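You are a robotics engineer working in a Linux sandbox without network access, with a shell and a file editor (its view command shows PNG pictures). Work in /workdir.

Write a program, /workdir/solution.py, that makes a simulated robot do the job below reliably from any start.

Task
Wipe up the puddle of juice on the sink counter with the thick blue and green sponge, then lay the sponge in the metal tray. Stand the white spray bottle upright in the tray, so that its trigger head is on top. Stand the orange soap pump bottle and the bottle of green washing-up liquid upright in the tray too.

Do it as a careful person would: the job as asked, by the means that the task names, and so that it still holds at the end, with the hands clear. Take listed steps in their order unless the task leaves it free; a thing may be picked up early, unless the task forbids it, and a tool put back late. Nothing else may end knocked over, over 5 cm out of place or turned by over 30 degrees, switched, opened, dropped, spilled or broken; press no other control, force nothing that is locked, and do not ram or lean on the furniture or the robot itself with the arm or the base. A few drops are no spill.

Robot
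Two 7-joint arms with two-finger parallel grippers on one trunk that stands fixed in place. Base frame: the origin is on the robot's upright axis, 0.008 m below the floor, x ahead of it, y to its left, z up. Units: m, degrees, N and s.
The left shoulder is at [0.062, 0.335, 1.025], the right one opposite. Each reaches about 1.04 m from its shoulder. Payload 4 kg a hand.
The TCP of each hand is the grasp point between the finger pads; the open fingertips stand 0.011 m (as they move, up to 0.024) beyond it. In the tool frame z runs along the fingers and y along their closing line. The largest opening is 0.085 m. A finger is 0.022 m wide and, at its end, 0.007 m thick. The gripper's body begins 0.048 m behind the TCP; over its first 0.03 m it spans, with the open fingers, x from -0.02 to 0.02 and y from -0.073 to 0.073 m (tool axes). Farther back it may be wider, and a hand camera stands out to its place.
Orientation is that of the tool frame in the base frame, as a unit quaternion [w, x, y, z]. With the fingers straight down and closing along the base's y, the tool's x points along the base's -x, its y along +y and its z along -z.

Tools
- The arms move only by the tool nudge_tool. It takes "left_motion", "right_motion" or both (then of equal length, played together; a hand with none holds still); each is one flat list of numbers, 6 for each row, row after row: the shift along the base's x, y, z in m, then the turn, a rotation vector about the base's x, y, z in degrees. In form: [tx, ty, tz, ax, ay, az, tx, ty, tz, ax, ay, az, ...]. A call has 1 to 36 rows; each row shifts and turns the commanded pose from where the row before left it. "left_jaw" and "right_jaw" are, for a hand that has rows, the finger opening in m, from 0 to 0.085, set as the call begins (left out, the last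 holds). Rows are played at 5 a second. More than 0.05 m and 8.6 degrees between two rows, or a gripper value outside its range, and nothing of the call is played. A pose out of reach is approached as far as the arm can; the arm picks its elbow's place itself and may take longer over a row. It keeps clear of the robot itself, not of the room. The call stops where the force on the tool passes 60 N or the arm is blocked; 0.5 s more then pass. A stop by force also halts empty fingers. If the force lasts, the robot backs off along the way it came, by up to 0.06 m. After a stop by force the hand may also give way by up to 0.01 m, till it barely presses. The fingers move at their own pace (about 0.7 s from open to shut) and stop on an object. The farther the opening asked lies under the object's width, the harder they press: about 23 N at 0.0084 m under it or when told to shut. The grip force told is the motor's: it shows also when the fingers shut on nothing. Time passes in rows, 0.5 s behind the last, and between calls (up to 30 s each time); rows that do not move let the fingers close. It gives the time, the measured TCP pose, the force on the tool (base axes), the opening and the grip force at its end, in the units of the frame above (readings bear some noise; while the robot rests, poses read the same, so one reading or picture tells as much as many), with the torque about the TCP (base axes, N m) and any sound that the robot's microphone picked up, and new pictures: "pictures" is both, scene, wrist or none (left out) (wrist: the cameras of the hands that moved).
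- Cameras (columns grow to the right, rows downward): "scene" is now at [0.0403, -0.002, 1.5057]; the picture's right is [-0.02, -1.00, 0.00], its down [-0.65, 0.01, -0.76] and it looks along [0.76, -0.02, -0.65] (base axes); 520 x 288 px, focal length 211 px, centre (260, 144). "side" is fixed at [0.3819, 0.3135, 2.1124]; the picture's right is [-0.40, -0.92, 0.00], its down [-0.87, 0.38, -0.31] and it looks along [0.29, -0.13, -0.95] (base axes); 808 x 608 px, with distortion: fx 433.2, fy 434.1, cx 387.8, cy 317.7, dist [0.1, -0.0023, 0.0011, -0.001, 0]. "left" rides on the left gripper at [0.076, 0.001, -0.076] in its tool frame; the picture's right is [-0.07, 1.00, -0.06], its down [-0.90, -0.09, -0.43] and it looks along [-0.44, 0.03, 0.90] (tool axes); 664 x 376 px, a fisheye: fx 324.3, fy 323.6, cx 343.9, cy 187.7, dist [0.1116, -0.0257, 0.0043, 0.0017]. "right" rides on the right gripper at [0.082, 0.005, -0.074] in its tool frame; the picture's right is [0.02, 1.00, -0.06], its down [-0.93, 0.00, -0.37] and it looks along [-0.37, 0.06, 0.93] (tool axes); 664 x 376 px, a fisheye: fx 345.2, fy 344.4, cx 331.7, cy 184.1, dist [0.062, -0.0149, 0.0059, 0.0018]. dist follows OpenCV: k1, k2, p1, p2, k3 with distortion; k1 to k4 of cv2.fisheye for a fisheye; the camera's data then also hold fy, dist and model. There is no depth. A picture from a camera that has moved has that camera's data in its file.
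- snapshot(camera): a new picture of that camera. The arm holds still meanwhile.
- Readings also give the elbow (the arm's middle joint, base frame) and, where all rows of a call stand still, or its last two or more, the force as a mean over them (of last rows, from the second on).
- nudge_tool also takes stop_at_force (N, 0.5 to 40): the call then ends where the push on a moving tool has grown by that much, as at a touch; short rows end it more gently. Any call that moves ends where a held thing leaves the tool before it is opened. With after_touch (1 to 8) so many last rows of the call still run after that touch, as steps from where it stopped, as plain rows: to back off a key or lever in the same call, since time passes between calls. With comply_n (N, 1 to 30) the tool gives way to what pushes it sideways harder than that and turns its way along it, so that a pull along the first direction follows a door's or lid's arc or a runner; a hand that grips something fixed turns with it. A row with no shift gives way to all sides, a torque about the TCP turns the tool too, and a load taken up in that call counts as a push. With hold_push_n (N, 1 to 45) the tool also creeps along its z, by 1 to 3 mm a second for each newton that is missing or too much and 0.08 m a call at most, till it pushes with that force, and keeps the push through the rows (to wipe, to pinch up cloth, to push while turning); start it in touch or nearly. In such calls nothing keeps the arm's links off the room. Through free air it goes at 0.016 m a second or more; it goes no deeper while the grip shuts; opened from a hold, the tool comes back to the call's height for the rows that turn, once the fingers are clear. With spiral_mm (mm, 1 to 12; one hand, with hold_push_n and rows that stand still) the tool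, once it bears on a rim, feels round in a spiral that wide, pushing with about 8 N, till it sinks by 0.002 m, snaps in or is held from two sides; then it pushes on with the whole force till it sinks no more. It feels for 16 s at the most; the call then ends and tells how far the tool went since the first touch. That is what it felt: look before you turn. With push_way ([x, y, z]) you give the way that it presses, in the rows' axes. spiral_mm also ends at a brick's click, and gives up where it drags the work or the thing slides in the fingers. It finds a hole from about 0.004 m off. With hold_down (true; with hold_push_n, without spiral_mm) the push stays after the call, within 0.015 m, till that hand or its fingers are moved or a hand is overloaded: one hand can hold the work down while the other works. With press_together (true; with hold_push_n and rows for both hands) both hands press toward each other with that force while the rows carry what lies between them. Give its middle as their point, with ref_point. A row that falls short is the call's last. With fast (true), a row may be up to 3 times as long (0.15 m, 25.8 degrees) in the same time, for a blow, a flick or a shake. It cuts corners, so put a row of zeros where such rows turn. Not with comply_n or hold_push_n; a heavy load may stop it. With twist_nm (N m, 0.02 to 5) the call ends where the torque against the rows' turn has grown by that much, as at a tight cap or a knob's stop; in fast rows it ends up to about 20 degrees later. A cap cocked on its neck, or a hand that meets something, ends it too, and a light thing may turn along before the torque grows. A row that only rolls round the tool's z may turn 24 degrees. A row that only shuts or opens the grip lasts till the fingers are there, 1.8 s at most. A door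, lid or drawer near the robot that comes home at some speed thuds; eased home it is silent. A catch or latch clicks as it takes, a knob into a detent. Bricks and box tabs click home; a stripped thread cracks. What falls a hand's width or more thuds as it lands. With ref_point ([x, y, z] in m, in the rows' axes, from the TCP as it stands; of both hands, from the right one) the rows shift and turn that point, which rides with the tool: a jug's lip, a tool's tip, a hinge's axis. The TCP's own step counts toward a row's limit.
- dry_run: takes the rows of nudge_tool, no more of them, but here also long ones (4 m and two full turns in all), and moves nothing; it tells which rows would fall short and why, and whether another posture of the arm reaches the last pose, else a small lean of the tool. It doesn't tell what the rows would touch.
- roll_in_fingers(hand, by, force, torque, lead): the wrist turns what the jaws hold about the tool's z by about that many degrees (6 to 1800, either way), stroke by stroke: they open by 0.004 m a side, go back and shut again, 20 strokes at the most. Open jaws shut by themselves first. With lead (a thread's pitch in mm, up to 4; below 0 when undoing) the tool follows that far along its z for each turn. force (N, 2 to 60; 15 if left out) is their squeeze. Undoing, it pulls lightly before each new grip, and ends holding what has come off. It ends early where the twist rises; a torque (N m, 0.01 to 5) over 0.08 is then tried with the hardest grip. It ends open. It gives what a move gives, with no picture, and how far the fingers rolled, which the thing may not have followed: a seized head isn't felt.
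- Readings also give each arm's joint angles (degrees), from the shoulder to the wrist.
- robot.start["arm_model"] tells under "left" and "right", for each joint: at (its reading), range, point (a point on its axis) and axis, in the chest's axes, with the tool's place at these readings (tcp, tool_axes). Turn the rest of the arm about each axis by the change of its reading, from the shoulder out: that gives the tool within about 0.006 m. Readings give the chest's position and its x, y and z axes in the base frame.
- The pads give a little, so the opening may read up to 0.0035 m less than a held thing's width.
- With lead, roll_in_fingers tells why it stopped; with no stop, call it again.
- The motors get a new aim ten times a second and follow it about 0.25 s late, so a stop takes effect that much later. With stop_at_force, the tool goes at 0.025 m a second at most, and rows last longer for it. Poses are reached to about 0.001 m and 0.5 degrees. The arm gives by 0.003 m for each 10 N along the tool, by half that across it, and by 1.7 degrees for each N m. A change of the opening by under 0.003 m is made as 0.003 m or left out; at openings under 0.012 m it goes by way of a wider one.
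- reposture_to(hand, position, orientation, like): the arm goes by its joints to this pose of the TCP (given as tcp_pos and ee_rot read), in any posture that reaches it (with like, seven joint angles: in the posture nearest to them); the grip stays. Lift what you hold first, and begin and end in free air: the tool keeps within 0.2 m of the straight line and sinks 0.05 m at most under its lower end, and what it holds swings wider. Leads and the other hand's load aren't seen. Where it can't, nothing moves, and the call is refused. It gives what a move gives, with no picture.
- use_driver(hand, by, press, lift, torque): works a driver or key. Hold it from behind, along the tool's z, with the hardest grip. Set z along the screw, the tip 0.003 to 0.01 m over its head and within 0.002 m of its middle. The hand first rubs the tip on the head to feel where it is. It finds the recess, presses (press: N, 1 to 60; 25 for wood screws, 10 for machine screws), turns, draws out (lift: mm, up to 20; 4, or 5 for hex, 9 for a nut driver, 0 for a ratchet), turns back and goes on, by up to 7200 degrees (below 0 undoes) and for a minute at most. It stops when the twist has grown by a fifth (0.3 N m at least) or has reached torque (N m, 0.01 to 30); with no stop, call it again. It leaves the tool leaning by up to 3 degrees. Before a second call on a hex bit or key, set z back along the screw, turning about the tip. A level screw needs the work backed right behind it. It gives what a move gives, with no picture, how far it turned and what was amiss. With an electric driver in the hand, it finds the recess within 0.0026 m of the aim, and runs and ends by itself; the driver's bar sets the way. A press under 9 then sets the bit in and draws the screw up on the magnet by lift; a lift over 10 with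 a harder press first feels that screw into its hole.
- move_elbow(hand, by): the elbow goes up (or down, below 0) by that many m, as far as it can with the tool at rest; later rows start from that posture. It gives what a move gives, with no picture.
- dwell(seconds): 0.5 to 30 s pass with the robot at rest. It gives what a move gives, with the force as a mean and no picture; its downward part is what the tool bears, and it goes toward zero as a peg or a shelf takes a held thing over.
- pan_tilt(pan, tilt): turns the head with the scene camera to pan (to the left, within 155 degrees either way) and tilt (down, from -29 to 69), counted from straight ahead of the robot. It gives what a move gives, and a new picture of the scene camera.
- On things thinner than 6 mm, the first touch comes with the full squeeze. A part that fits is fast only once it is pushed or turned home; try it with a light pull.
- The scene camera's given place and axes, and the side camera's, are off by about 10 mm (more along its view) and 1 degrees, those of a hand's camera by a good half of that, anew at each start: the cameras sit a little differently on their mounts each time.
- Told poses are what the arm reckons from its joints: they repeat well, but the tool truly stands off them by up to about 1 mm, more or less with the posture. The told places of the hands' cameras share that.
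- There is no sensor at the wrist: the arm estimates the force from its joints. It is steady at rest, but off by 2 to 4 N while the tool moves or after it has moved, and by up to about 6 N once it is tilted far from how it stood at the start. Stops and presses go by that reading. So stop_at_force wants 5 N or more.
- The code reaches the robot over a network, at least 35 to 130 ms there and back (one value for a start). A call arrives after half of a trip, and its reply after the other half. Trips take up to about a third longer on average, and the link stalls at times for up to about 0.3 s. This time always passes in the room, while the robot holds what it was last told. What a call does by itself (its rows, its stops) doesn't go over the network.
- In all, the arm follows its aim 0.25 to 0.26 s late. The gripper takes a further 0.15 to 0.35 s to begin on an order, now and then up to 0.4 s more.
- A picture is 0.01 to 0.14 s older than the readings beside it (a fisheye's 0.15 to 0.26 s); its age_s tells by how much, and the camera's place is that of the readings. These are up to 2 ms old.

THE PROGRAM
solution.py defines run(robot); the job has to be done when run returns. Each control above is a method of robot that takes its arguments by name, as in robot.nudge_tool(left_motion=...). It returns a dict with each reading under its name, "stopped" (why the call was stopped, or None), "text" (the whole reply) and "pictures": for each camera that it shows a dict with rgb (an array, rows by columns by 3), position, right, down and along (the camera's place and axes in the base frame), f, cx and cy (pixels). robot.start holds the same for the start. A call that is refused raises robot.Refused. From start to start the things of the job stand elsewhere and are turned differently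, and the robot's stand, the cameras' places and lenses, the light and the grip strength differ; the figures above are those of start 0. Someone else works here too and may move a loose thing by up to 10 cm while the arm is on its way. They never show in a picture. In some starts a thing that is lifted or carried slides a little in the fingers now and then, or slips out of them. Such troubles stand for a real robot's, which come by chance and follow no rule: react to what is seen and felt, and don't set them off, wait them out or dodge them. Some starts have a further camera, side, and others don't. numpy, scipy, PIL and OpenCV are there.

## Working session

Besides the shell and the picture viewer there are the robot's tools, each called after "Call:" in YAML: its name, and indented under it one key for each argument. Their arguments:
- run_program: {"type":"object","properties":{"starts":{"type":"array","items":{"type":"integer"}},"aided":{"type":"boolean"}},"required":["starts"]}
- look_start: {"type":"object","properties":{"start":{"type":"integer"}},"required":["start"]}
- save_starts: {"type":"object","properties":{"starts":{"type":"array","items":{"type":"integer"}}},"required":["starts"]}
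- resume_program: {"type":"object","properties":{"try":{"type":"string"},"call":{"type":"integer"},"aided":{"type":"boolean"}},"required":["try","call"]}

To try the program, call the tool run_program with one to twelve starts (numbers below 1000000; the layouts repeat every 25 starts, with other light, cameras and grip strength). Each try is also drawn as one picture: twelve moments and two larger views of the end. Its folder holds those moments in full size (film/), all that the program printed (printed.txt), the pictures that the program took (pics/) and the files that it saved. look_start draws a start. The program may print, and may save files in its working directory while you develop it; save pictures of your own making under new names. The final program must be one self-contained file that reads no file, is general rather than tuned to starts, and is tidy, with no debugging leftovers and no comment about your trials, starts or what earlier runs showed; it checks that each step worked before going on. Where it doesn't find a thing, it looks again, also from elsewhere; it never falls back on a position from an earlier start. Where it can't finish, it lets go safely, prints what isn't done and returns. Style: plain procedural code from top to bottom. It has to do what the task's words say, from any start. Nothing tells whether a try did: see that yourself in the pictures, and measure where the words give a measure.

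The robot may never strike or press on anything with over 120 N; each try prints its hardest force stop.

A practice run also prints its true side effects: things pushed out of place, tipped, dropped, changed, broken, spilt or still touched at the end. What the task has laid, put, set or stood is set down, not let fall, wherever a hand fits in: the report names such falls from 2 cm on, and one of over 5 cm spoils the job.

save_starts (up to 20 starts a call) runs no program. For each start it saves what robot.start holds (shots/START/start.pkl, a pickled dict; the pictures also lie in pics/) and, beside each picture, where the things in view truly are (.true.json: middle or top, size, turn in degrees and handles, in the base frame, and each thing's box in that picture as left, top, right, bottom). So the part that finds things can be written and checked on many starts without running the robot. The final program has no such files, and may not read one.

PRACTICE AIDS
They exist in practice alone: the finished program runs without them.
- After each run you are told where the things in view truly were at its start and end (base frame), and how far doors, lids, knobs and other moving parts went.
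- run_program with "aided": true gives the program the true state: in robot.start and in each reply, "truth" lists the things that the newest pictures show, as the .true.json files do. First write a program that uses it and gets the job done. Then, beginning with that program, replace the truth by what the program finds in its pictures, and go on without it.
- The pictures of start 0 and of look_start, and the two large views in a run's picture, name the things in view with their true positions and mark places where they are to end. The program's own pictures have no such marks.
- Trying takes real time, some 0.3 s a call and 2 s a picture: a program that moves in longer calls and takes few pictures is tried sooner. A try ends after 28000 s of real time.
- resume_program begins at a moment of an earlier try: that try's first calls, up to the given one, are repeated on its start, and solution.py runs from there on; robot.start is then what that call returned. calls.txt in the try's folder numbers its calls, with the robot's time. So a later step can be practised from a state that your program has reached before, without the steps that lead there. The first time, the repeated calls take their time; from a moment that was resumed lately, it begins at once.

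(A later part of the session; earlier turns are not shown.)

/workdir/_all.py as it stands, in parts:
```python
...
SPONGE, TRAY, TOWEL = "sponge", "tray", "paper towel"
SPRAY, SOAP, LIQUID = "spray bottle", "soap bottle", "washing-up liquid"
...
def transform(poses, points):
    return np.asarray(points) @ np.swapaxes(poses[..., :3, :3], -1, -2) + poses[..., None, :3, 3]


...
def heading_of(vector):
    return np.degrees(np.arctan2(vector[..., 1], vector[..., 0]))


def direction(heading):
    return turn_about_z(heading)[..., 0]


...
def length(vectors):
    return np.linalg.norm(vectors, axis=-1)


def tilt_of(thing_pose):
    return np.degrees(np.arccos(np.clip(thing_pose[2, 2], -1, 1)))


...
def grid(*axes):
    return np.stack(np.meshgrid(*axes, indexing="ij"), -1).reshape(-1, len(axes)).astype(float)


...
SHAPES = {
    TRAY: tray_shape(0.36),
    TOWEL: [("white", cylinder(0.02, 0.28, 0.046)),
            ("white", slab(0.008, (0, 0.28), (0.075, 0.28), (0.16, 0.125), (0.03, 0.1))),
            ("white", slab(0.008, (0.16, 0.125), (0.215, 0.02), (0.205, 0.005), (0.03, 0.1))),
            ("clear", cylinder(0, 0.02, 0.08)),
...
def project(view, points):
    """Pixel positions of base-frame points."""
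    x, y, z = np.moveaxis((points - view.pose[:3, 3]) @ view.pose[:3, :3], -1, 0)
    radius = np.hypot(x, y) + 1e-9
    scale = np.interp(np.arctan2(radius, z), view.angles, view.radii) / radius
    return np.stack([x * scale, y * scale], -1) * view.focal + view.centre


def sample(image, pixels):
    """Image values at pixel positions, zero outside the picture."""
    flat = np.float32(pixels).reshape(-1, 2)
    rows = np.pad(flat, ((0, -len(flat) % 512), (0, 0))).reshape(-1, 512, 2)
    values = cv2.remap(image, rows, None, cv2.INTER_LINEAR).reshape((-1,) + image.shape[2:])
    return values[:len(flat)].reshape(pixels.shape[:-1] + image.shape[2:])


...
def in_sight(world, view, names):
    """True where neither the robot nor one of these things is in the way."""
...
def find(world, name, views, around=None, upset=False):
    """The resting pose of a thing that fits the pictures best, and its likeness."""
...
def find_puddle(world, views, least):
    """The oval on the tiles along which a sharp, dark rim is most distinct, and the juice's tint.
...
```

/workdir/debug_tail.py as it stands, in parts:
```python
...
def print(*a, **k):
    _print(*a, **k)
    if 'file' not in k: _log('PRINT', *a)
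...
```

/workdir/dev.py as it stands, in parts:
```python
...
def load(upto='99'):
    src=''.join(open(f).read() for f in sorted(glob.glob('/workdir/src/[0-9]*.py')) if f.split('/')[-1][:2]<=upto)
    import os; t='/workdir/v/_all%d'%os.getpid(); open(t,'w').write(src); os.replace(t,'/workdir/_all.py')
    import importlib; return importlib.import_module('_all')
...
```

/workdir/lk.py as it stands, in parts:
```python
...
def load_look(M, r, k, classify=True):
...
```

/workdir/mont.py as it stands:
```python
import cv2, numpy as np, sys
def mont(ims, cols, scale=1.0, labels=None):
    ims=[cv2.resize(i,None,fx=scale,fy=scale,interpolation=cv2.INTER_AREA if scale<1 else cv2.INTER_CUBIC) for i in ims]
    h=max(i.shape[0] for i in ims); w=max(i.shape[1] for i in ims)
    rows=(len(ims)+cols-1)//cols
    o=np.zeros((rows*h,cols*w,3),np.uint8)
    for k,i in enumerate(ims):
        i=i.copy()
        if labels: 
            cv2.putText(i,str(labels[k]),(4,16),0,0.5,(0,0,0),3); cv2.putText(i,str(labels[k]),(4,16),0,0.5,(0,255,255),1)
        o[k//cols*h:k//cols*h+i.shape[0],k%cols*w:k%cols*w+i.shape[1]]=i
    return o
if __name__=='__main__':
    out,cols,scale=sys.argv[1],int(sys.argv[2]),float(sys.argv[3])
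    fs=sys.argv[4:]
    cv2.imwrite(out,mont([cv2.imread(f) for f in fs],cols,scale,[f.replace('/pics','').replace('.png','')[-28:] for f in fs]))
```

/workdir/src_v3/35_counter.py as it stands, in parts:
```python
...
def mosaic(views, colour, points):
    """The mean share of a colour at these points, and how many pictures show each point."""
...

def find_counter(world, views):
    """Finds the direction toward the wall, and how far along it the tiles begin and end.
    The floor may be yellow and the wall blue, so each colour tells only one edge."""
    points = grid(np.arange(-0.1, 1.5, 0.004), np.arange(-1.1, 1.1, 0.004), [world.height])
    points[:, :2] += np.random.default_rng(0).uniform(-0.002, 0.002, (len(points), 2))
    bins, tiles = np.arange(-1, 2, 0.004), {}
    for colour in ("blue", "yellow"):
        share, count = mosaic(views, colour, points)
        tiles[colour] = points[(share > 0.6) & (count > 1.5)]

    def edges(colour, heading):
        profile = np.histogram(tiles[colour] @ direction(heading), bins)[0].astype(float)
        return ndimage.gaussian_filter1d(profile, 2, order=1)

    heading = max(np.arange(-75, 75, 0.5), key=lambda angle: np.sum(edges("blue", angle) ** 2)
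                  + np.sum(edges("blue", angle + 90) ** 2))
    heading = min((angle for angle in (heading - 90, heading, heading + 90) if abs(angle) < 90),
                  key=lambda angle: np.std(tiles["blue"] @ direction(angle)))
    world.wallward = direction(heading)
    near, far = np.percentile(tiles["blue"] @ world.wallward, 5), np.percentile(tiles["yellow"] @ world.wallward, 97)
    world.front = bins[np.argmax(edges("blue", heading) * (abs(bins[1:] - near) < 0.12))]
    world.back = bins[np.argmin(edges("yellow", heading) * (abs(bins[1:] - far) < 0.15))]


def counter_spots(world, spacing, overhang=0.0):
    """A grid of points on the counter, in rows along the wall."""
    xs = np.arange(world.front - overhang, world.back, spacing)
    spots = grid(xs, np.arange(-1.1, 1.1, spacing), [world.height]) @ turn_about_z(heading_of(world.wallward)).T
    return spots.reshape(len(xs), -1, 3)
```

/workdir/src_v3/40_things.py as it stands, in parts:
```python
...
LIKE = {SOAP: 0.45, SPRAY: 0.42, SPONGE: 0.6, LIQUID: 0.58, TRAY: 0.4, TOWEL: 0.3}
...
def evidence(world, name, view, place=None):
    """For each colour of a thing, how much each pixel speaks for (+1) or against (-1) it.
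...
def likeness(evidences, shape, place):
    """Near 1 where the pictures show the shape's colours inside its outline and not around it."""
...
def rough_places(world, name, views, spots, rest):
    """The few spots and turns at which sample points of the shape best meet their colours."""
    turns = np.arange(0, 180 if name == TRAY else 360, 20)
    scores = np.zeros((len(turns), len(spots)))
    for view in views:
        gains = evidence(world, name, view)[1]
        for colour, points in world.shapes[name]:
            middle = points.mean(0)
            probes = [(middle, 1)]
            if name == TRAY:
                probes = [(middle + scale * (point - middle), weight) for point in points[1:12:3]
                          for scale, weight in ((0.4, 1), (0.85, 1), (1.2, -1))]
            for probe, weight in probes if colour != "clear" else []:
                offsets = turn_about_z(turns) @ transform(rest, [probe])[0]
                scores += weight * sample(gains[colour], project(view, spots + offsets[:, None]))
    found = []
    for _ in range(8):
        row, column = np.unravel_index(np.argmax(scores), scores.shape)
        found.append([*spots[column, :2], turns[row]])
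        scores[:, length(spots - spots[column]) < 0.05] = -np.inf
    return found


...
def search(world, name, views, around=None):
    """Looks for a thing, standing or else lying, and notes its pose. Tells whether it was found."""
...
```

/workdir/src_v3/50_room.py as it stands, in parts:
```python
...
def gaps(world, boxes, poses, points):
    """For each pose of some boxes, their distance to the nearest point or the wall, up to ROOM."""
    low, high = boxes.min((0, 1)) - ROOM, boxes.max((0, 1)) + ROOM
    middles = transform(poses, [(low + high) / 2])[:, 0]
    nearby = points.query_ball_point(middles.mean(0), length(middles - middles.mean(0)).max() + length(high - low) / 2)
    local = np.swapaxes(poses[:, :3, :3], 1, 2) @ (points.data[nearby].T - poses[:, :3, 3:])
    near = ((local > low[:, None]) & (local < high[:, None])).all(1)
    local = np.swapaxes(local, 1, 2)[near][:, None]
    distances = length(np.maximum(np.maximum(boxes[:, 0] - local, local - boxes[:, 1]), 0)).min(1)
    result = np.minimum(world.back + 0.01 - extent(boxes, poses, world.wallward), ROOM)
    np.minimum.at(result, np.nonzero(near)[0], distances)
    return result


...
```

```bash
cd /workdir && python3 - <<'E'
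s=open('src/35_counter.py').read()
a=s.index("def find_counter"); b=s.index("def counter_spots")
s=s[:a]+'''def find_counter(world, views):
    """Finds the direction toward the wall from the borders between the tiles, and how far along it
    the tiles begin and end. The floor may be yellow and the wall blue, so each colour tells only one edge."""
    xs = np.arange(-0.1, 1.5, 0.004)
    points = grid(xs, np.arange(-1.1, 1.1, 0.004), [world.height]).reshape(len(xs), -1, 3)
    tiles, slopes = {}, {}
    for colour in ("blue", "yellow"):
        share, count = mosaic(views, colour, points)
        shown = ndimage.minimum_filter(count, 9) > 1.5
        tiles[colour] = points[(share > 0.6) & shown]
        slopes[colour] = np.dstack([shown * ndimage.gaussian_filter(share, 2, order) for order in ((1, 0), (0, 1))])
    borders = np.maximum(-np.sum(slopes["blue"] * slopes["yellow"], -1), 0)
    heading = heading_of(borders.ravel() @ direction(4 * heading_of(slopes["blue"] - slopes["yellow"]).ravel())) / 4
    world.wallward = min((direction(angle) for angle in (heading - 90, heading, heading + 90) if abs(angle) < 90),
                         key=lambda way: np.std(tiles["blue"] @ way))

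    def edge(colour, sign, percentile):
        rises = np.maximum(sign * slopes[colour] @ world.wallward[:2], 0)
        bins = np.percentile(tiles[colour] @ world.wallward, percentile) + np.arange(-0.15, 0.15, 0.002)
        profile = np.histogram(points @ world.wallward, bins, weights=rises)[0]
        return bins[np.argmax(ndimage.gaussian_filter1d(profile, 2))]

    world.front, world.back = edge("blue", 1, 2), edge("yellow", -1, 97)


'''+s[b:]
open('src/35_counter.py','w').write(s)
s=open('src/40_things.py').read()
s=s.replace('''        gains = evidence(world, name, view)[1]
        for colour, points''','''        shown = evidence(world, name, view)[2]
        for colour, points''').replace('''scores += weight * sample(gains[colour], project(view, spots + offsets[:, None]))''','''pixels = project(view, spots + offsets[:, None])
                scores += weight * sample(np.float32((view.colours[colour] - 0.25) * shown), pixels)''')
open('src/40_things.py','w').write(s)
E
cat > t49.py <<'E'
from dev import *; M=load(); from _all import *; import lk, os
fs=sorted(glob.glob('runs/*/look01.pkl')); d={}
for f in fs: d[int(f.split('start')[1].split('/')[0])]=f
part,parts=int(sys.argv[1]),int(sys.argv[2])
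for s in sorted(d)[part::parts]:
    r='%d:%d'%(int(d[s].split('/')[1][:3]),s)
    w,vs,t=lk.load_look(M,r,1)
    old=(heading_of(w.wallward),w.front,w.back); t0=time.time()
    find_counter(w,vs)
    out='%-6s h %.1f (%+.1f) front %.3f (%+.0f) depth %.3f (back %+.0f) %.1fs'%(r,heading_of(w.wallward),heading_of(w.wallward)-old[0],w.front,1e3*(w.front-old[1]),w.back-w.front,1e3*(w.back-old[2]),time.time()-t0)
    if len(sys.argv)>3:
        MID = {SPRAY: (0.003, 0, 0.135), SOAP: (0, 0, 0.069), LIQUID: (0, 0, 0.1015), TRAY: (0, 0, 0.0125), SPONGE: (0, 0, 0.016)}
        w.things={}; w.shapes=dict(SHAPES); out=out[:6]
        for n in LIKE:
            ok=search(w,n,vs)
            if not ok: out+=' %s:NO'%n[:4]; continue
            q=likeness([evidence(w,n,v,w.things[n]) for v in vs],w.shapes[n],w.things[n])
            out+=' %s:%.2f'%(n[:4],q)
            if n in t: out+='/%.0f'%(1e3*length(transform(w.things[n],[MID[n]])[0]-t[n]['centre']))
        p=find_puddle(w,vs,0.47); out+=' puddle %s'%(p and np.round([*p.outline.mean(0)[:2],p.tint],3))
    print(out,flush=True)
E
export OMP_NUM_THREADS=1; (python3 t49.py 0 2 > v/a.txt 2>&1 & python3 t49.py 1 2 > v/b.txt 2>&1; wait); cat v/a.txt v/b.txt
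```

```text
16:0   h 7.1 (+0.1) front 0.503 (-1) depth 0.571 (back +2) 0.2s
16:2   h -1.5 (-0.0) front 0.483 (+3) depth 0.569 (back -0) 0.2s
16:4   h 3.7 (+0.2) front 0.513 (+1) depth 0.570 (back +3) 0.2s
12:6   h -6.3 (+0.2) front 0.444 (+0) depth 0.571 (back -1) 0.2s
12:8   h 4.4 (-0.1) front 0.484 (+0) depth 0.571 (back +4) 0.2s
12:10  h 0.2 (-0.3) front 0.478 (+2) depth 0.571 (back +5) 0.2s
14:12  h -5.0 (+0.0) front 0.497 (+1) depth 0.569 (back +3) 0.2s
15:14  h -6.6 (-0.6) front 0.496 (-0) depth 0.573 (back +1) 0.2s
15:16  h 3.1 (-0.4) front 0.504 (-0) depth 0.579 (back +6) 0.2s
15:18  h 44.4 (-0.6) front 0.489 (+5) depth 0.568 (back +4) 0.2s
17:25  h 6.9 (-0.1) front 0.504 (+0) depth 0.574 (back +2) 0.2s
17:27  h -2.0 (-0.5) front 0.481 (-3) depth 0.575 (back +4) 0.2s
19:29  h 4.0 (-0.0) front 0.511 (-1) depth 0.571 (back +2) 0.2s
17:31  h -6.7 (-0.2) front 0.444 (+0) depth 0.572 (back +4) 0.2s
17:33  h 4.2 (-0.3) front 0.482 (-2) depth 0.571 (back +2) 0.2s
17:35  h 0.1 (-0.4) front 0.478 (+2) depth 0.572 (back +2) 0.2s
15:37  h -5.1 (-0.1) front 0.499 (+3) depth 0.570 (back +1) 0.2s
19:39  h -6.1 (-0.6) front 0.492 (-4) depth 0.572 (back +4) 0.2s
25:41  h 3.6 (-0.4) front 0.508 (+0) depth 0.569 (back +1) 0.1s
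19:43  h 44.1 (-0.9) front 0.490 (+6) depth 0.570 (back +4) 0.2s
21:50  h 6.8 (-0.2) front 0.504 (+0) depth 0.573 (back +2) 0.2s
21:52  h -1.9 (-0.4) front 0.482 (-2) depth 0.573 (back +3) 0.2s
21:54  h 3.9 (-0.1) front 0.512 (-0) depth 0.570 (back +2) 0.2s
21:56  h -6.5 (+0.0) front 0.441 (+1) depth 0.568 (back +2) 0.2s
21:58  h 4.1 (-0.4) front 0.481 (-3) depth 0.572 (back +1) 0.2s
21:60  h 0.3 (-0.2) front 0.477 (+1) depth 0.571 (back +4) 0.2s
26:62  h -5.2 (-0.2) front 0.497 (+1) depth 0.568 (back +1) 0.2s
26:64  h -6.3 (+12.2) front 0.495 (+35) depth 0.576 (back +70) 0.2s
26:66  h 3.1 (-0.4) front 0.508 (+4) depth 0.572 (back +3) 0.2s
26:68  h 44.3 (-0.2) front 0.488 (+0) depth 0.571 (back +3) 0.2s
26:75  h 6.9 (-0.1) front 0.504 (+0) depth 0.570 (back +3) 0.2s
26:77  h -1.8 (-0.3) front 0.482 (+2) depth 0.572 (back +2) 0.2s
16:1   h -46.7 (-0.2) front 0.479 (-1) depth 0.572 (back +3) 0.2s
16:3   h -3.0 (+0.0) front 0.469 (+1) depth 0.572 (back +1) 0.2s
16:5   h -3.4 (-0.9) front 0.477 (-3) depth 0.574 (back +3) 0.2s
19:7   h -0.9 (-0.4) front 0.499 (+3) depth 0.570 (back +5) 0.2s
12:9   h 2.3 (-0.7) front 0.484 (-4) depth 0.575 (back +3) 0.2s
12:11  h -42.6 (-0.6) front 0.503 (-5) depth 0.578 (back +5) 0.2s
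15:13  h -0.0 (-0.5) front 0.468 (-4) depth 0.574 (back +2) 0.2s
15:15  h -0.5 (+0.0) front 0.479 (+3) depth 0.572 (back +3) 0.2s
15:17  h 6.3 (-0.7) front 0.469 (+1) depth 0.573 (back +6) 0.2s
15:19  h -4.8 (-0.3) front 0.494 (+2) depth 0.569 (back +3) 0.2s
17:26  h -46.7 (-0.2) front 0.476 (-0) depth 0.569 (back +1) 0.2s
19:28  h -3.4 (-0.4) front 0.471 (-1) depth 0.571 (back +1) 0.2s
17:30  h -3.4 (-0.4) front 0.479 (+3) depth 0.572 (back +3) 0.2s
17:32  h -0.7 (-0.2) front 0.502 (+2) depth 0.573 (back +4) 0.2s
17:34  h 2.4 (-0.6) front 0.483 (-1) depth 0.572 (back +3) 0.2s
17:36  h -42.4 (-0.4) front 0.503 (-1) depth 0.573 (back +5) 0.2s
19:38  h -0.1 (-0.6) front 0.469 (+5) depth 0.570 (back +3) 0.2s
19:40  h -0.6 (-0.1) front 0.479 (-1) depth 0.571 (back +1) 0.2s
19:42  h 6.4 (-1.1) front 0.469 (-3) depth 0.570 (back +3) 0.2s
19:44  h -4.9 (-0.4) front 0.493 (+1) depth 0.568 (back +1) 0.2s
21:51  h -46.9 (-0.4) front 0.478 (-2) depth 0.572 (back +2) 0.2s
21:53  h -3.1 (-0.1) front 0.470 (-2) depth 0.575 (back +1) 0.2s
21:55  h -3.3 (-0.3) front 0.479 (+3) depth 0.572 (back +3) 0.2s
21:57  h -0.6 (-0.1) front 0.499 (+3) depth 0.569 (back +4) 0.2s
24:59  h 2.4 (-0.6) front 0.481 (-3) depth 0.573 (back +6) 0.1s
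21:61  h -42.7 (-0.7) front 0.500 (-8) depth 0.572 (back +4) 0.2s
26:63  h -0.4 (-0.4) front 0.466 (-2) depth 0.573 (back +3) 0.2s
26:65  h -0.5 (-0.0) front 0.477 (+1) depth 0.570 (back -1) 0.2s
26:67  h 6.4 (+11.9) front 0.468 (-184) depth 0.573 (back +25) 0.2s
26:69  h -4.6 (-0.1) front 0.492 (+0) depth 0.570 (back +2) 0.2s
26:76  h -46.6 (-0.1) front 0.480 (+0) depth 0.568 (back +0) 0.2s
26:78  h -3.1 (-0.1) front 0.468 (+0) depth 0.569 (back +2) 0.2s
```

```bash
cd /workdir && sed -i 's/world.back + 0.01 - extent/world.back + 0.008 - extent/' src/50_room.py && export OMP_NUM_THREADS=1; (timeout 570 python3 t49.py 0 2 f > v/a.txt 2>&1 & timeout 570 python3 t49.py 1 2 f > v/b.txt 2>&1; wait); cat v/a.txt v/b.txt
```

```text
16:0   soap:0.83/3 spra:0.80/4 spon:0.89/1 wash:0.81/2 tray:0.89/3 pape:0.56 puddle [0.61  0.383 0.053]
16:2   soap:0.63/3 spra:0.77/3 spon:0.89/2 wash:0.81/3 tray:0.88/3 pape:0.61 puddle [0.636 0.331 0.075]
16:4   soap:0.78/2 spra:0.81/2 spon:0.83/4 wash:0.87/6 tray:0.92/2 pape:0.64 puddle [0.635 0.396 0.065]
12:6   soap:0.83/4 spra:0.81/4 spon:0.88/3 wash:0.80/5 tray:0.91/3 pape:0.58 puddle [0.607 0.136 0.08 ]
12:8   soap:0.80/2 spra:0.73/3 spon:0.85/2 wash:0.78/3 tray:0.90/2 pape:0.57 puddle [0.599 0.403 0.107]
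12:10  soap:0.79/2 spra:0.76/2 spon:0.86/5 wash:0.79/3 tray:0.89/4 pape:0.52 puddle [0.619 0.354 0.118]
14:12  soap:0.60/2 spra:0.81/2 spon:0.88/2 wash:0.84/2 tray:0.93/2 pape:0.51 puddle [0.672 0.283 0.139]
15:14  soap:0.70/2 spra:0.69/2 spon:0.85/6 wash:0.79/6 tray:0.92/2 pape:0.58 puddle [0.69  0.391 0.067]
15:16  soap:0.77/2 spra:0.64/4 spon:0.86/4 wash:0.80/4 tray:0.89/3 pape:0.53 puddle [0.629 0.406 0.057]
15:18  soap:0.71/3 spra:0.81/3 spon:0.83/2 wash:0.87/2 tray:0.89/5 pape:0.56 puddle [0.233 0.661 0.002]
17:25  soap:0.85/3 spra:0.79/3 spon:0.89/3 wash:0.81/5 tray:0.88/2 pape:0.58 puddle [0.607 0.384 0.069]
17:27  soap:0.64/2 spra:0.71/3 spon:0.85/2 wash:0.78/2 tray:0.88/2 pape:0.54 puddle [0.641 0.328 0.23 ]
19:29  soap:0.75/1 spra:0.80/2 spon:0.87/2 wash:0.85/2 tray:0.89/2 pape:0.55 puddle [0.633 0.397 0.11 ]
17:31  soap:0.83/1 spra:0.80/1 spon:0.87/3 wash:0.78/2 tray:0.91/3 pape:0.60 puddle [0.608 0.134 0.132]
17:33  soap:0.83/3 spra:0.78/3 spon:0.87/2 wash:0.81/1 tray:0.92/3 pape:0.54 puddle [0.606 0.404 0.069]
17:35  soap:0.82/2 spra:0.78/1 spon:0.84/3 wash:0.77/2 tray:0.90/2 pape:0.57 puddle [0.621 0.353 0.06 ]
15:37  soap:0.71/3 spra:0.79/3 spon:0.88/3 wash:0.81/4 tray:0.92/2 pape:0.59 puddle [0.673 0.285 0.102]
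19:39  soap:0.65/4 spra:0.69/1 spon:0.86/4 wash:0.78/2 tray:0.91/5 pape:0.53 puddle [0.684 0.391 0.208]
25:41  soap:NO spra:0.55/6 spon:0.86/4 wash:NO tray:NO pape:0.39 puddle None
19:43  soap:0.70/3 spra:0.80/3 spon:0.79/4 wash:0.87/3 tray:0.87/4 pape:0.55 puddle [0.235 0.666 0.176]
21:50  soap:0.82/4 spra:0.79/4 spon:0.84/4 wash:0.79/4 tray:0.88/3 pape:0.63 puddle [0.613 0.384 0.171]
21:52  soap:0.71/1 spra:0.66/2 spon:0.89/3 wash:0.80/3 tray:0.89/2 pape:0.54 puddle [0.64  0.329 0.111]
21:54  soap:0.75/1 spra:0.78/3 spon:0.84/2 wash:0.85/1 tray:0.92/0 pape:0.59 puddle [0.633 0.398 0.073]
21:56  soap:0.85/4 spra:0.83/2 spon:0.86/1 wash:0.81/3 tray:0.89/5 pape:0.58 puddle [0.604 0.133 0.122]
21:58  soap:0.81/4 spra:0.71/3 spon:0.85/2 wash:0.84/3 tray:0.90/3 pape:0.53 puddle [0.598 0.404 0.141]
21:60  soap:0.77/3 spra:0.71/3 spon:0.86/3 wash:0.77/3 tray:0.88/3 pape:0.60 puddle [0.619 0.355 0.209]
26:62  soap:0.69/3 spra:0.77/4 spon:0.86/2 wash:0.83/3 tray:0.91/3 pape:0.53 puddle [0.67  0.287 0.202]
26:64  soap:0.70/4 spra:0.66/3 spon:0.89/4 wash:0.80/5 tray:0.91/3 pape:0.60 puddle [0.688 0.389 0.15 ]
26:66  soap:0.78/2 spra:0.65/2 spon:0.86/3 wash:0.82/2 tray:0.92/2 pape:0.56 puddle [0.629 0.406 0.072]
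26:68  soap:0.68/1 spra:0.80/3 spon:0.82/2 wash:0.86/1 tray:0.92/4 pape:0.56 puddle [0.233 0.664 0.122]
26:75  soap:0.81/1 spra:0.76/2 spon:0.86/3 wash:0.78/2 tray:0.87/2 pape:0.57 puddle [0.609 0.38  0.116]
26:77  soap:0.66/2 spra:0.70/3 spon:0.89/3 wash:0.76/1 tray:0.88/2 pape:0.59 puddle [0.639 0.329 0.078]
16:1   soap:0.81/2 spra:0.76/1 spon:0.89/3 wash:0.87/4 tray:0.88/3 pape:0.59 puddle [ 0.713 -0.185  0.075]
16:3   soap:0.56/4 spra:0.70/2 spon:0.86/2 wash:0.76/2 tray:0.90/4 pape:0.58 puddle [0.636 0.348 0.062]
16:5   soap:0.62/3 spra:0.76/3 spon:0.85/3 wash:0.82/5 tray:0.86/3 pape:0.55 puddle [0.643 0.327 0.221]
19:7   soap:0.79/3 spra:0.71/2 spon:0.88/3 wash:0.86/3 tray:0.89/3 pape:0.57 puddle [0.65  0.33  0.076]
12:9   soap:0.63/3 spra:0.74/3 spon:0.86/3 wash:0.82/5 tray:0.85/2 pape:0.60 puddle [0.615 0.395 0.134]
12:11  soap:0.75/3 spra:0.78/3 spon:0.90/4 wash:0.85/6 tray:0.89/4 pape:0.62 puddle [ 0.731 -0.165  0.168]
15:13  soap:0.72/6 spra:0.75/6 spon:0.80/6 wash:0.82/5 tray:0.84/6 pape:0.56 puddle [0.614 0.346 0.157]
15:15  soap:0.70/2 spra:0.78/2 spon:0.86/2 wash:0.81/2 tray:0.93/2 pape:0.58 puddle [0.629 0.267 0.034]
15:17  soap:0.67/2 spra:0.75/3 spon:0.86/2 wash:0.78/4 tray:0.90/3 pape:0.61 puddle [0.572 0.407 0.083]
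15:19  soap:0.72/2 spra:0.76/4 spon:0.86/4 wash:0.81/4 tray:0.90/3 pape:0.51 puddle [0.672 0.387 0.018]
17:26  soap:0.78/3 spra:0.77/3 spon:0.85/2 wash:0.80/2 tray:0.89/4 pape:0.53 puddle [ 0.709 -0.183  0.115]
19:28  soap:0.67/2 spra:0.69/2 spon:0.83/4 wash:0.77/4 tray:0.85/4 pape:0.57 puddle [0.639 0.349 0.122]
17:30  soap:0.65/2 spra:0.75/2 spon:0.85/3 wash:0.81/7 tray:0.86/3 pape:0.54 puddle [0.644 0.33  0.186]
17:32  soap:0.85/6 spra:0.70/6 spon:0.88/5 wash:0.84/8 tray:0.87/4 pape:0.58 puddle [0.652 0.332 0.121]
17:34  soap:0.69/3 spra:0.74/3 spon:0.85/2 wash:0.81/5 tray:0.84/3 pape:0.56 puddle [0.614 0.394 0.1  ]
17:36  soap:0.76/3 spra:0.77/1 spon:0.89/2 wash:0.85/3 tray:0.88/5 pape:0.63 puddle [ 0.729 -0.161  0.107]
19:38  soap:0.77/3 spra:0.77/3 spon:0.83/2 wash:0.84/3 tray:0.86/3 pape:0.57 puddle [0.613 0.347 0.112]
19:40  soap:0.76/2 spra:0.77/2 spon:0.83/2 wash:0.82/3 tray:0.93/2 pape:0.57 puddle [0.63  0.267 0.177]
19:42  soap:0.69/3 spra:0.74/2 spon:0.86/2 wash:0.79/1 tray:0.90/3 pape:0.59 puddle [0.572 0.402 0.017]
19:44  soap:0.61/2 spra:0.70/4 spon:0.78/2 wash:0.78/2 tray:0.90/2 pape:0.56 puddle [0.67  0.388 0.13 ]
21:51  soap:0.76/4 spra:0.80/2 spon:0.89/5 wash:0.85/4 tray:0.87/5 pape:0.60 puddle [ 0.714 -0.186  0.085]
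21:53  soap:0.69/3 spra:0.70/2 spon:0.86/3 wash:0.80/3 tray:0.89/4 pape:0.52 puddle [0.638 0.347 0.103]
21:55  soap:0.69/2 spra:0.76/2 spon:0.88/3 wash:0.83/5 tray:0.86/3 pape:0.56 puddle [0.643 0.328 0.192]
21:57  soap:0.77/4 spra:0.68/4 spon:0.87/3 wash:0.81/3 tray:0.90/4 pape:0.56 puddle [0.648 0.332 0.065]
24:59  soap:NO spra:NO spon:0.60/545 wash:0.78/3 tray:NO pape:0.33 puddle None
21:61  soap:0.72/6 spra:0.77/3 spon:0.91/2 wash:0.87/4 tray:0.88/5 pape:0.63 puddle [ 0.727 -0.159  0.165]
26:63  soap:0.66/2 spra:0.77/3 spon:0.82/2 wash:0.82/2 tray:0.85/5 pape:0.60 puddle [0.615 0.346 0.108]
26:65  soap:0.71/2 spra:0.79/2 spon:0.86/1 wash:0.79/1 tray:0.93/4 pape:0.56 puddle [0.628 0.267 0.256]
26:67  soap:0.71/5 spra:0.71/4 spon:0.84/2 wash:0.79/3 tray:0.90/3 pape:0.60 puddle [0.57  0.406 0.072]
26:69  soap:0.68/4 spra:0.73/3 spon:0.84/0 wash:0.80/2 tray:0.91/1 pape:0.49 puddle [0.672 0.387 0.086]
26:76  soap:0.70/4 spra:0.58/3 spon:0.75/3 wash:0.76/4 tray:0.89/3 pape:0.56 puddle [ 0.714 -0.185  0.068]
26:78  soap:0.75/2 spra:0.72/2 spon:0.83/2 wash:0.79/2 tray:0.88/4 pape:0.56 puddle [0.634 0.346 0.118]
```

```bash
cd /workdir && cat > t50.py <<'E'
from dev import *; M=load(); from _all import *; import lk, os
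fs=sorted(glob.glob('runs/*/look01.pkl')); d={}
for f in fs:
    if int(f.split('/')[1][:3]) in (19,21,26): d[int(f.split('start')[1].split('/')[0])]=f
part,parts=int(sys.argv[1]),int(sys.argv[2])
names=[n for n in (SOAP,SPRAY,SPONGE,LIQUID) if len(sys.argv)<4 or n[:4] in sys.argv[3:]]
for s in sorted(d)[::-1][part::parts]:
    r='%d:%d'%(int(d[s].split('/')[1][:3]),s)
    w,vs,t=lk.load_look(M,r,1); w2,_,_=lk.load_look(M,r,2,False); find_counter(w,vs)
    w.things=dict(w2.things); w.shapes=w2.shapes; out=r
    for n in names:
        if n not in w.things: continue
        us=[SimpleNamespace(**vars(v)) for v in vs[:3]]
        for u in us: u.hidden=cv2.dilate(np.uint8(~in_sight(w,u,[n])&~u.hidden),np.ones((9,9),np.uint8)).astype(bool)|u.hidden
        for up in (0,1):
            p,q=find(w,n,us,upset=up); out+=' %s%d:%.2f'%(n[:4],up,q)+(' !!%s'%np.round(p[:2,3],2) if q>LIKE[n]-0.05 else '')
    print(out,flush=True)
E
export OMP_NUM_THREADS=1; (timeout 570 python3 t50.py 0 2 > v/a.txt 2>&1 & timeout 570 python3 t50.py 1 2 > v/b.txt 2>&1; wait); cat v/a.txt v/b.txt
```

```text
26:78 soap0:0.16 soap1:0.18 spra0:0.23 spra1:0.23 spon0:0.00 spon1:0.00 wash0:0.00 wash1:0.00
26:76 soap0:0.00 soap1:0.24 spra0:0.20 spra1:0.29 spon0:0.00 spon1:0.00 wash0:0.10 wash1:0.38
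26:69 soap0:0.07 soap1:0.11 spra0:0.09 spra1:0.25 spon0:0.00 spon1:0.00 wash0:0.09 wash1:0.09
26:67 soap0:0.03 soap1:0.10 spra0:0.19 spra1:0.19 wash0:0.30 wash1:0.41
26:65 soap0:0.19 soap1:0.19 spra0:0.20 spra1:0.22 spon0:0.00 spon1:0.00 wash0:0.17 wash1:0.21
26:63 soap0:0.14 soap1:0.16 spra0:0.00 spra1:0.00 spon0:0.28 spon1:0.05 wash0:0.15 wash1:0.28
21:61 soap0:0.16 soap1:0.22 spra0:0.18 spra1:0.21 spon0:0.00 spon1:0.00 wash0:0.13 wash1:0.16
21:59 soap0:0.17 soap1:0.11 spra0:0.17 spra1:0.16 spon0:0.00 spon1:0.00 wash0:0.20 wash1:0.20
21:57 soap0:0.18 soap1:0.22 spra0:0.23 spra1:0.23 spon0:-0.00 spon1:-0.00 wash0:-0.00 wash1:-0.00
21:55 soap0:0.13 soap1:0.13 spra0:0.09 spra1:0.34 spon0:-0.00 spon1:-0.00 wash0:0.09 wash1:0.21
21:53 soap0:0.30 soap1:0.30 spra0:0.24 spra1:0.25 spon0:0.17 spon1:0.17 wash0:0.06 wash1:0.15
21:51 soap0:0.00 soap1:0.28 spra0:0.04 spra1:0.00 spon0:0.00 spon1:0.00 wash0:0.00 wash1:0.09
19:44 soap0:0.10 soap1:0.00 spra0:0.23 spra1:0.23 spon0:-0.00 spon1:-0.00 wash0:0.07 wash1:0.07
19:42 soap0:0.25 soap1:0.25 spra0:0.21 spra1:0.18 spon0:-0.00 spon1:-0.00 wash0:0.00 wash1:0.00
19:40 soap0:0.12 soap1:0.19 spra0:0.18 spra1:0.21 spon0:0.00 spon1:0.00 wash0:0.16 wash1:0.19
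19:38 soap0:0.13 soap1:0.16 spra0:0.16 spra1:0.16 spon0:0.18 spon1:0.14 wash0:0.09 wash1:0.21
19:28 soap0:0.05 soap1:0.15 spra0:0.22 spra1:0.32 spon0:0.00 spon1:0.00 wash0:0.04 wash1:0.13
26:77 soap0:0.07 soap1:0.10 spra0:0.19 spra1:0.18 spon0:0.00 spon1:0.00 wash0:0.01 wash1:0.10
26:75 soap0:0.07 soap1:0.16 spra0:0.09 spra1:0.31 spon0:0.00 spon1:0.00 wash0:0.00 wash1:0.08
26:68 soap0:0.03 soap1:0.26 spra0:0.28 spra1:0.28 spon0:0.03 spon1:0.03 wash0:0.09 wash1:0.12
26:66 soap0:0.20 soap1:0.27 spra0:0.10 spra1:0.10 spon0:-0.00 spon1:-0.00 wash0:0.08 wash1:0.08
26:64 soap0:0.05 soap1:0.16 spra0:0.17 spra1:0.17 wash0:0.39 wash1:0.54 !![0.6  0.54]
26:62 soap0:0.14 soap1:0.14 spra0:0.20 spra1:0.24 spon0:0.25 spon1:-0.03 wash0:0.15 wash1:0.31
21:60 soap0:0.15 soap1:0.18 spra0:0.13 spra1:0.13 spon0:0.00 spon1:0.00 wash0:0.15 wash1:0.22
21:58 soap0:0.34 soap1:0.36 spra0:0.22 spra1:0.22 spon0:0.00 spon1:0.00 wash0:0.06 wash1:0.20
21:56 soap0:0.10 soap1:0.11 spra0:0.19 spra1:0.19 spon0:0.00 spon1:0.00 wash0:0.13 wash1:0.22
21:54 soap0:0.11 soap1:0.18 spra0:0.00 spra1:0.00 spon0:0.00 spon1:0.00 wash0:0.07 wash1:0.15
21:52 soap0:0.32 soap1:0.32 spra0:0.24 spra1:0.34 spon0:0.00 spon1:0.00 wash0:0.06 wash1:0.17
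21:50 soap0:0.16 soap1:0.24 spra0:0.00 spra1:0.31 spon0:0.00 spon1:0.00 wash0:0.00 wash1:0.12
19:43 soap0:0.00 soap1:0.08 spra0:0.27 spra1:0.29 spon0:0.00 spon1:0.00 wash0:0.06 wash1:0.04
19:41 soap0:0.19 soap1:0.21 spra0:0.21 spra1:0.23 spon0:-0.01 spon1:-0.01 wash0:0.05 wash1:-0.01
19:39 soap0:0.14 soap1:0.12 spra0:0.23 spra1:0.23 spon0:0.11 spon1:0.11 wash0:0.03 wash1:0.03
19:29 soap0:0.18 soap1:0.29 spra0:0.22 spra1:0.22 spon0:0.14 spon1:0.14 wash0:0.07 wash1:0.15
19:7 soap0:0.22 soap1:0.28 spra0:0.20 spra1:0.26 spon0:-0.00 spon1:-0.00 wash0:0.00 wash1:0.22
```

```bash
cd /workdir && cat > t51.py <<'E'
from dev import *; M=load(); from _all import *; import lk, os
MID = {SPRAY: (0.003, 0, 0.135), SOAP: (0, 0, 0.069), LIQUID: (0, 0, 0.1015), TRAY: (0, 0, 0.0125), SPONGE: (0, 0, 0.016)}
for dr in sorted(glob.glob('runs/0*_start*')):
    fs=sorted(glob.glob(dr+'/look*.pkl')); c=0
    for f in fs[::-1][:4:3]:
        try: d=pickle.load(open(f,'rb'))
        except Exception as e: continue
        ly=[n for n,t in d['truth'].items() if t.get('tilt',0)>60 and t['centre'][2]>0.8]
        if not ly: break
        r='%d:%s'%(int(dr[5:8]),dr.split('start')[1])
        try: w,vs,t=lk.load_look(M,r,int(f[-6:-4]))
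        except Exception as e: print(r,'old'); break
        for n in ly:
            p,q=find(w,n,vs,upset=True); print(r,f[-6:-4],n,'q %.2f'%q,'tilt %.0f'%tilt_of(p),np.round(1e3*(transform(p,[MID[n]])[0]-t[n]['centre'])),flush=True)
E
timeout 550 python3 t51.py
```

```text
10:3 35 spray bottle q 0.53 tilt 90 [ 4. -0. -7.]
12:7 45 washing-up liquid q 0.79 tilt 90 [ 8.  8. -9.]
16:2 35 washing-up liquid q 0.83 tilt 90 [5. 1. 0.]
16:2 32 washing-up liquid q 0.82 tilt 90 [6. 2. 0.]
16:4 36 soap bottle q 0.76 tilt 90 [ 6. -1. -2.]
16:4 33 soap bottle q 0.75 tilt 90 [ 4.  0. -2.]
16:5 37 washing-up liquid q 0.83 tilt 90 [ 2. -2. -1.]
16:5 34 washing-up liquid q 0.82 tilt 90 [ 2. -2. -1.]
17:28 37 soap bottle q 0.68 tilt 90 [ 5. -6. -9.]
17:28 34 soap bottle q 0.68 tilt 90 [ 4. -6. -9.]
22:59 02 spray bottle q 0.48 tilt 90 [ 1.  3. -7.]
25:41 07 soap bottle q 0.61 tilt 90 [-3. -3.  6.]
```

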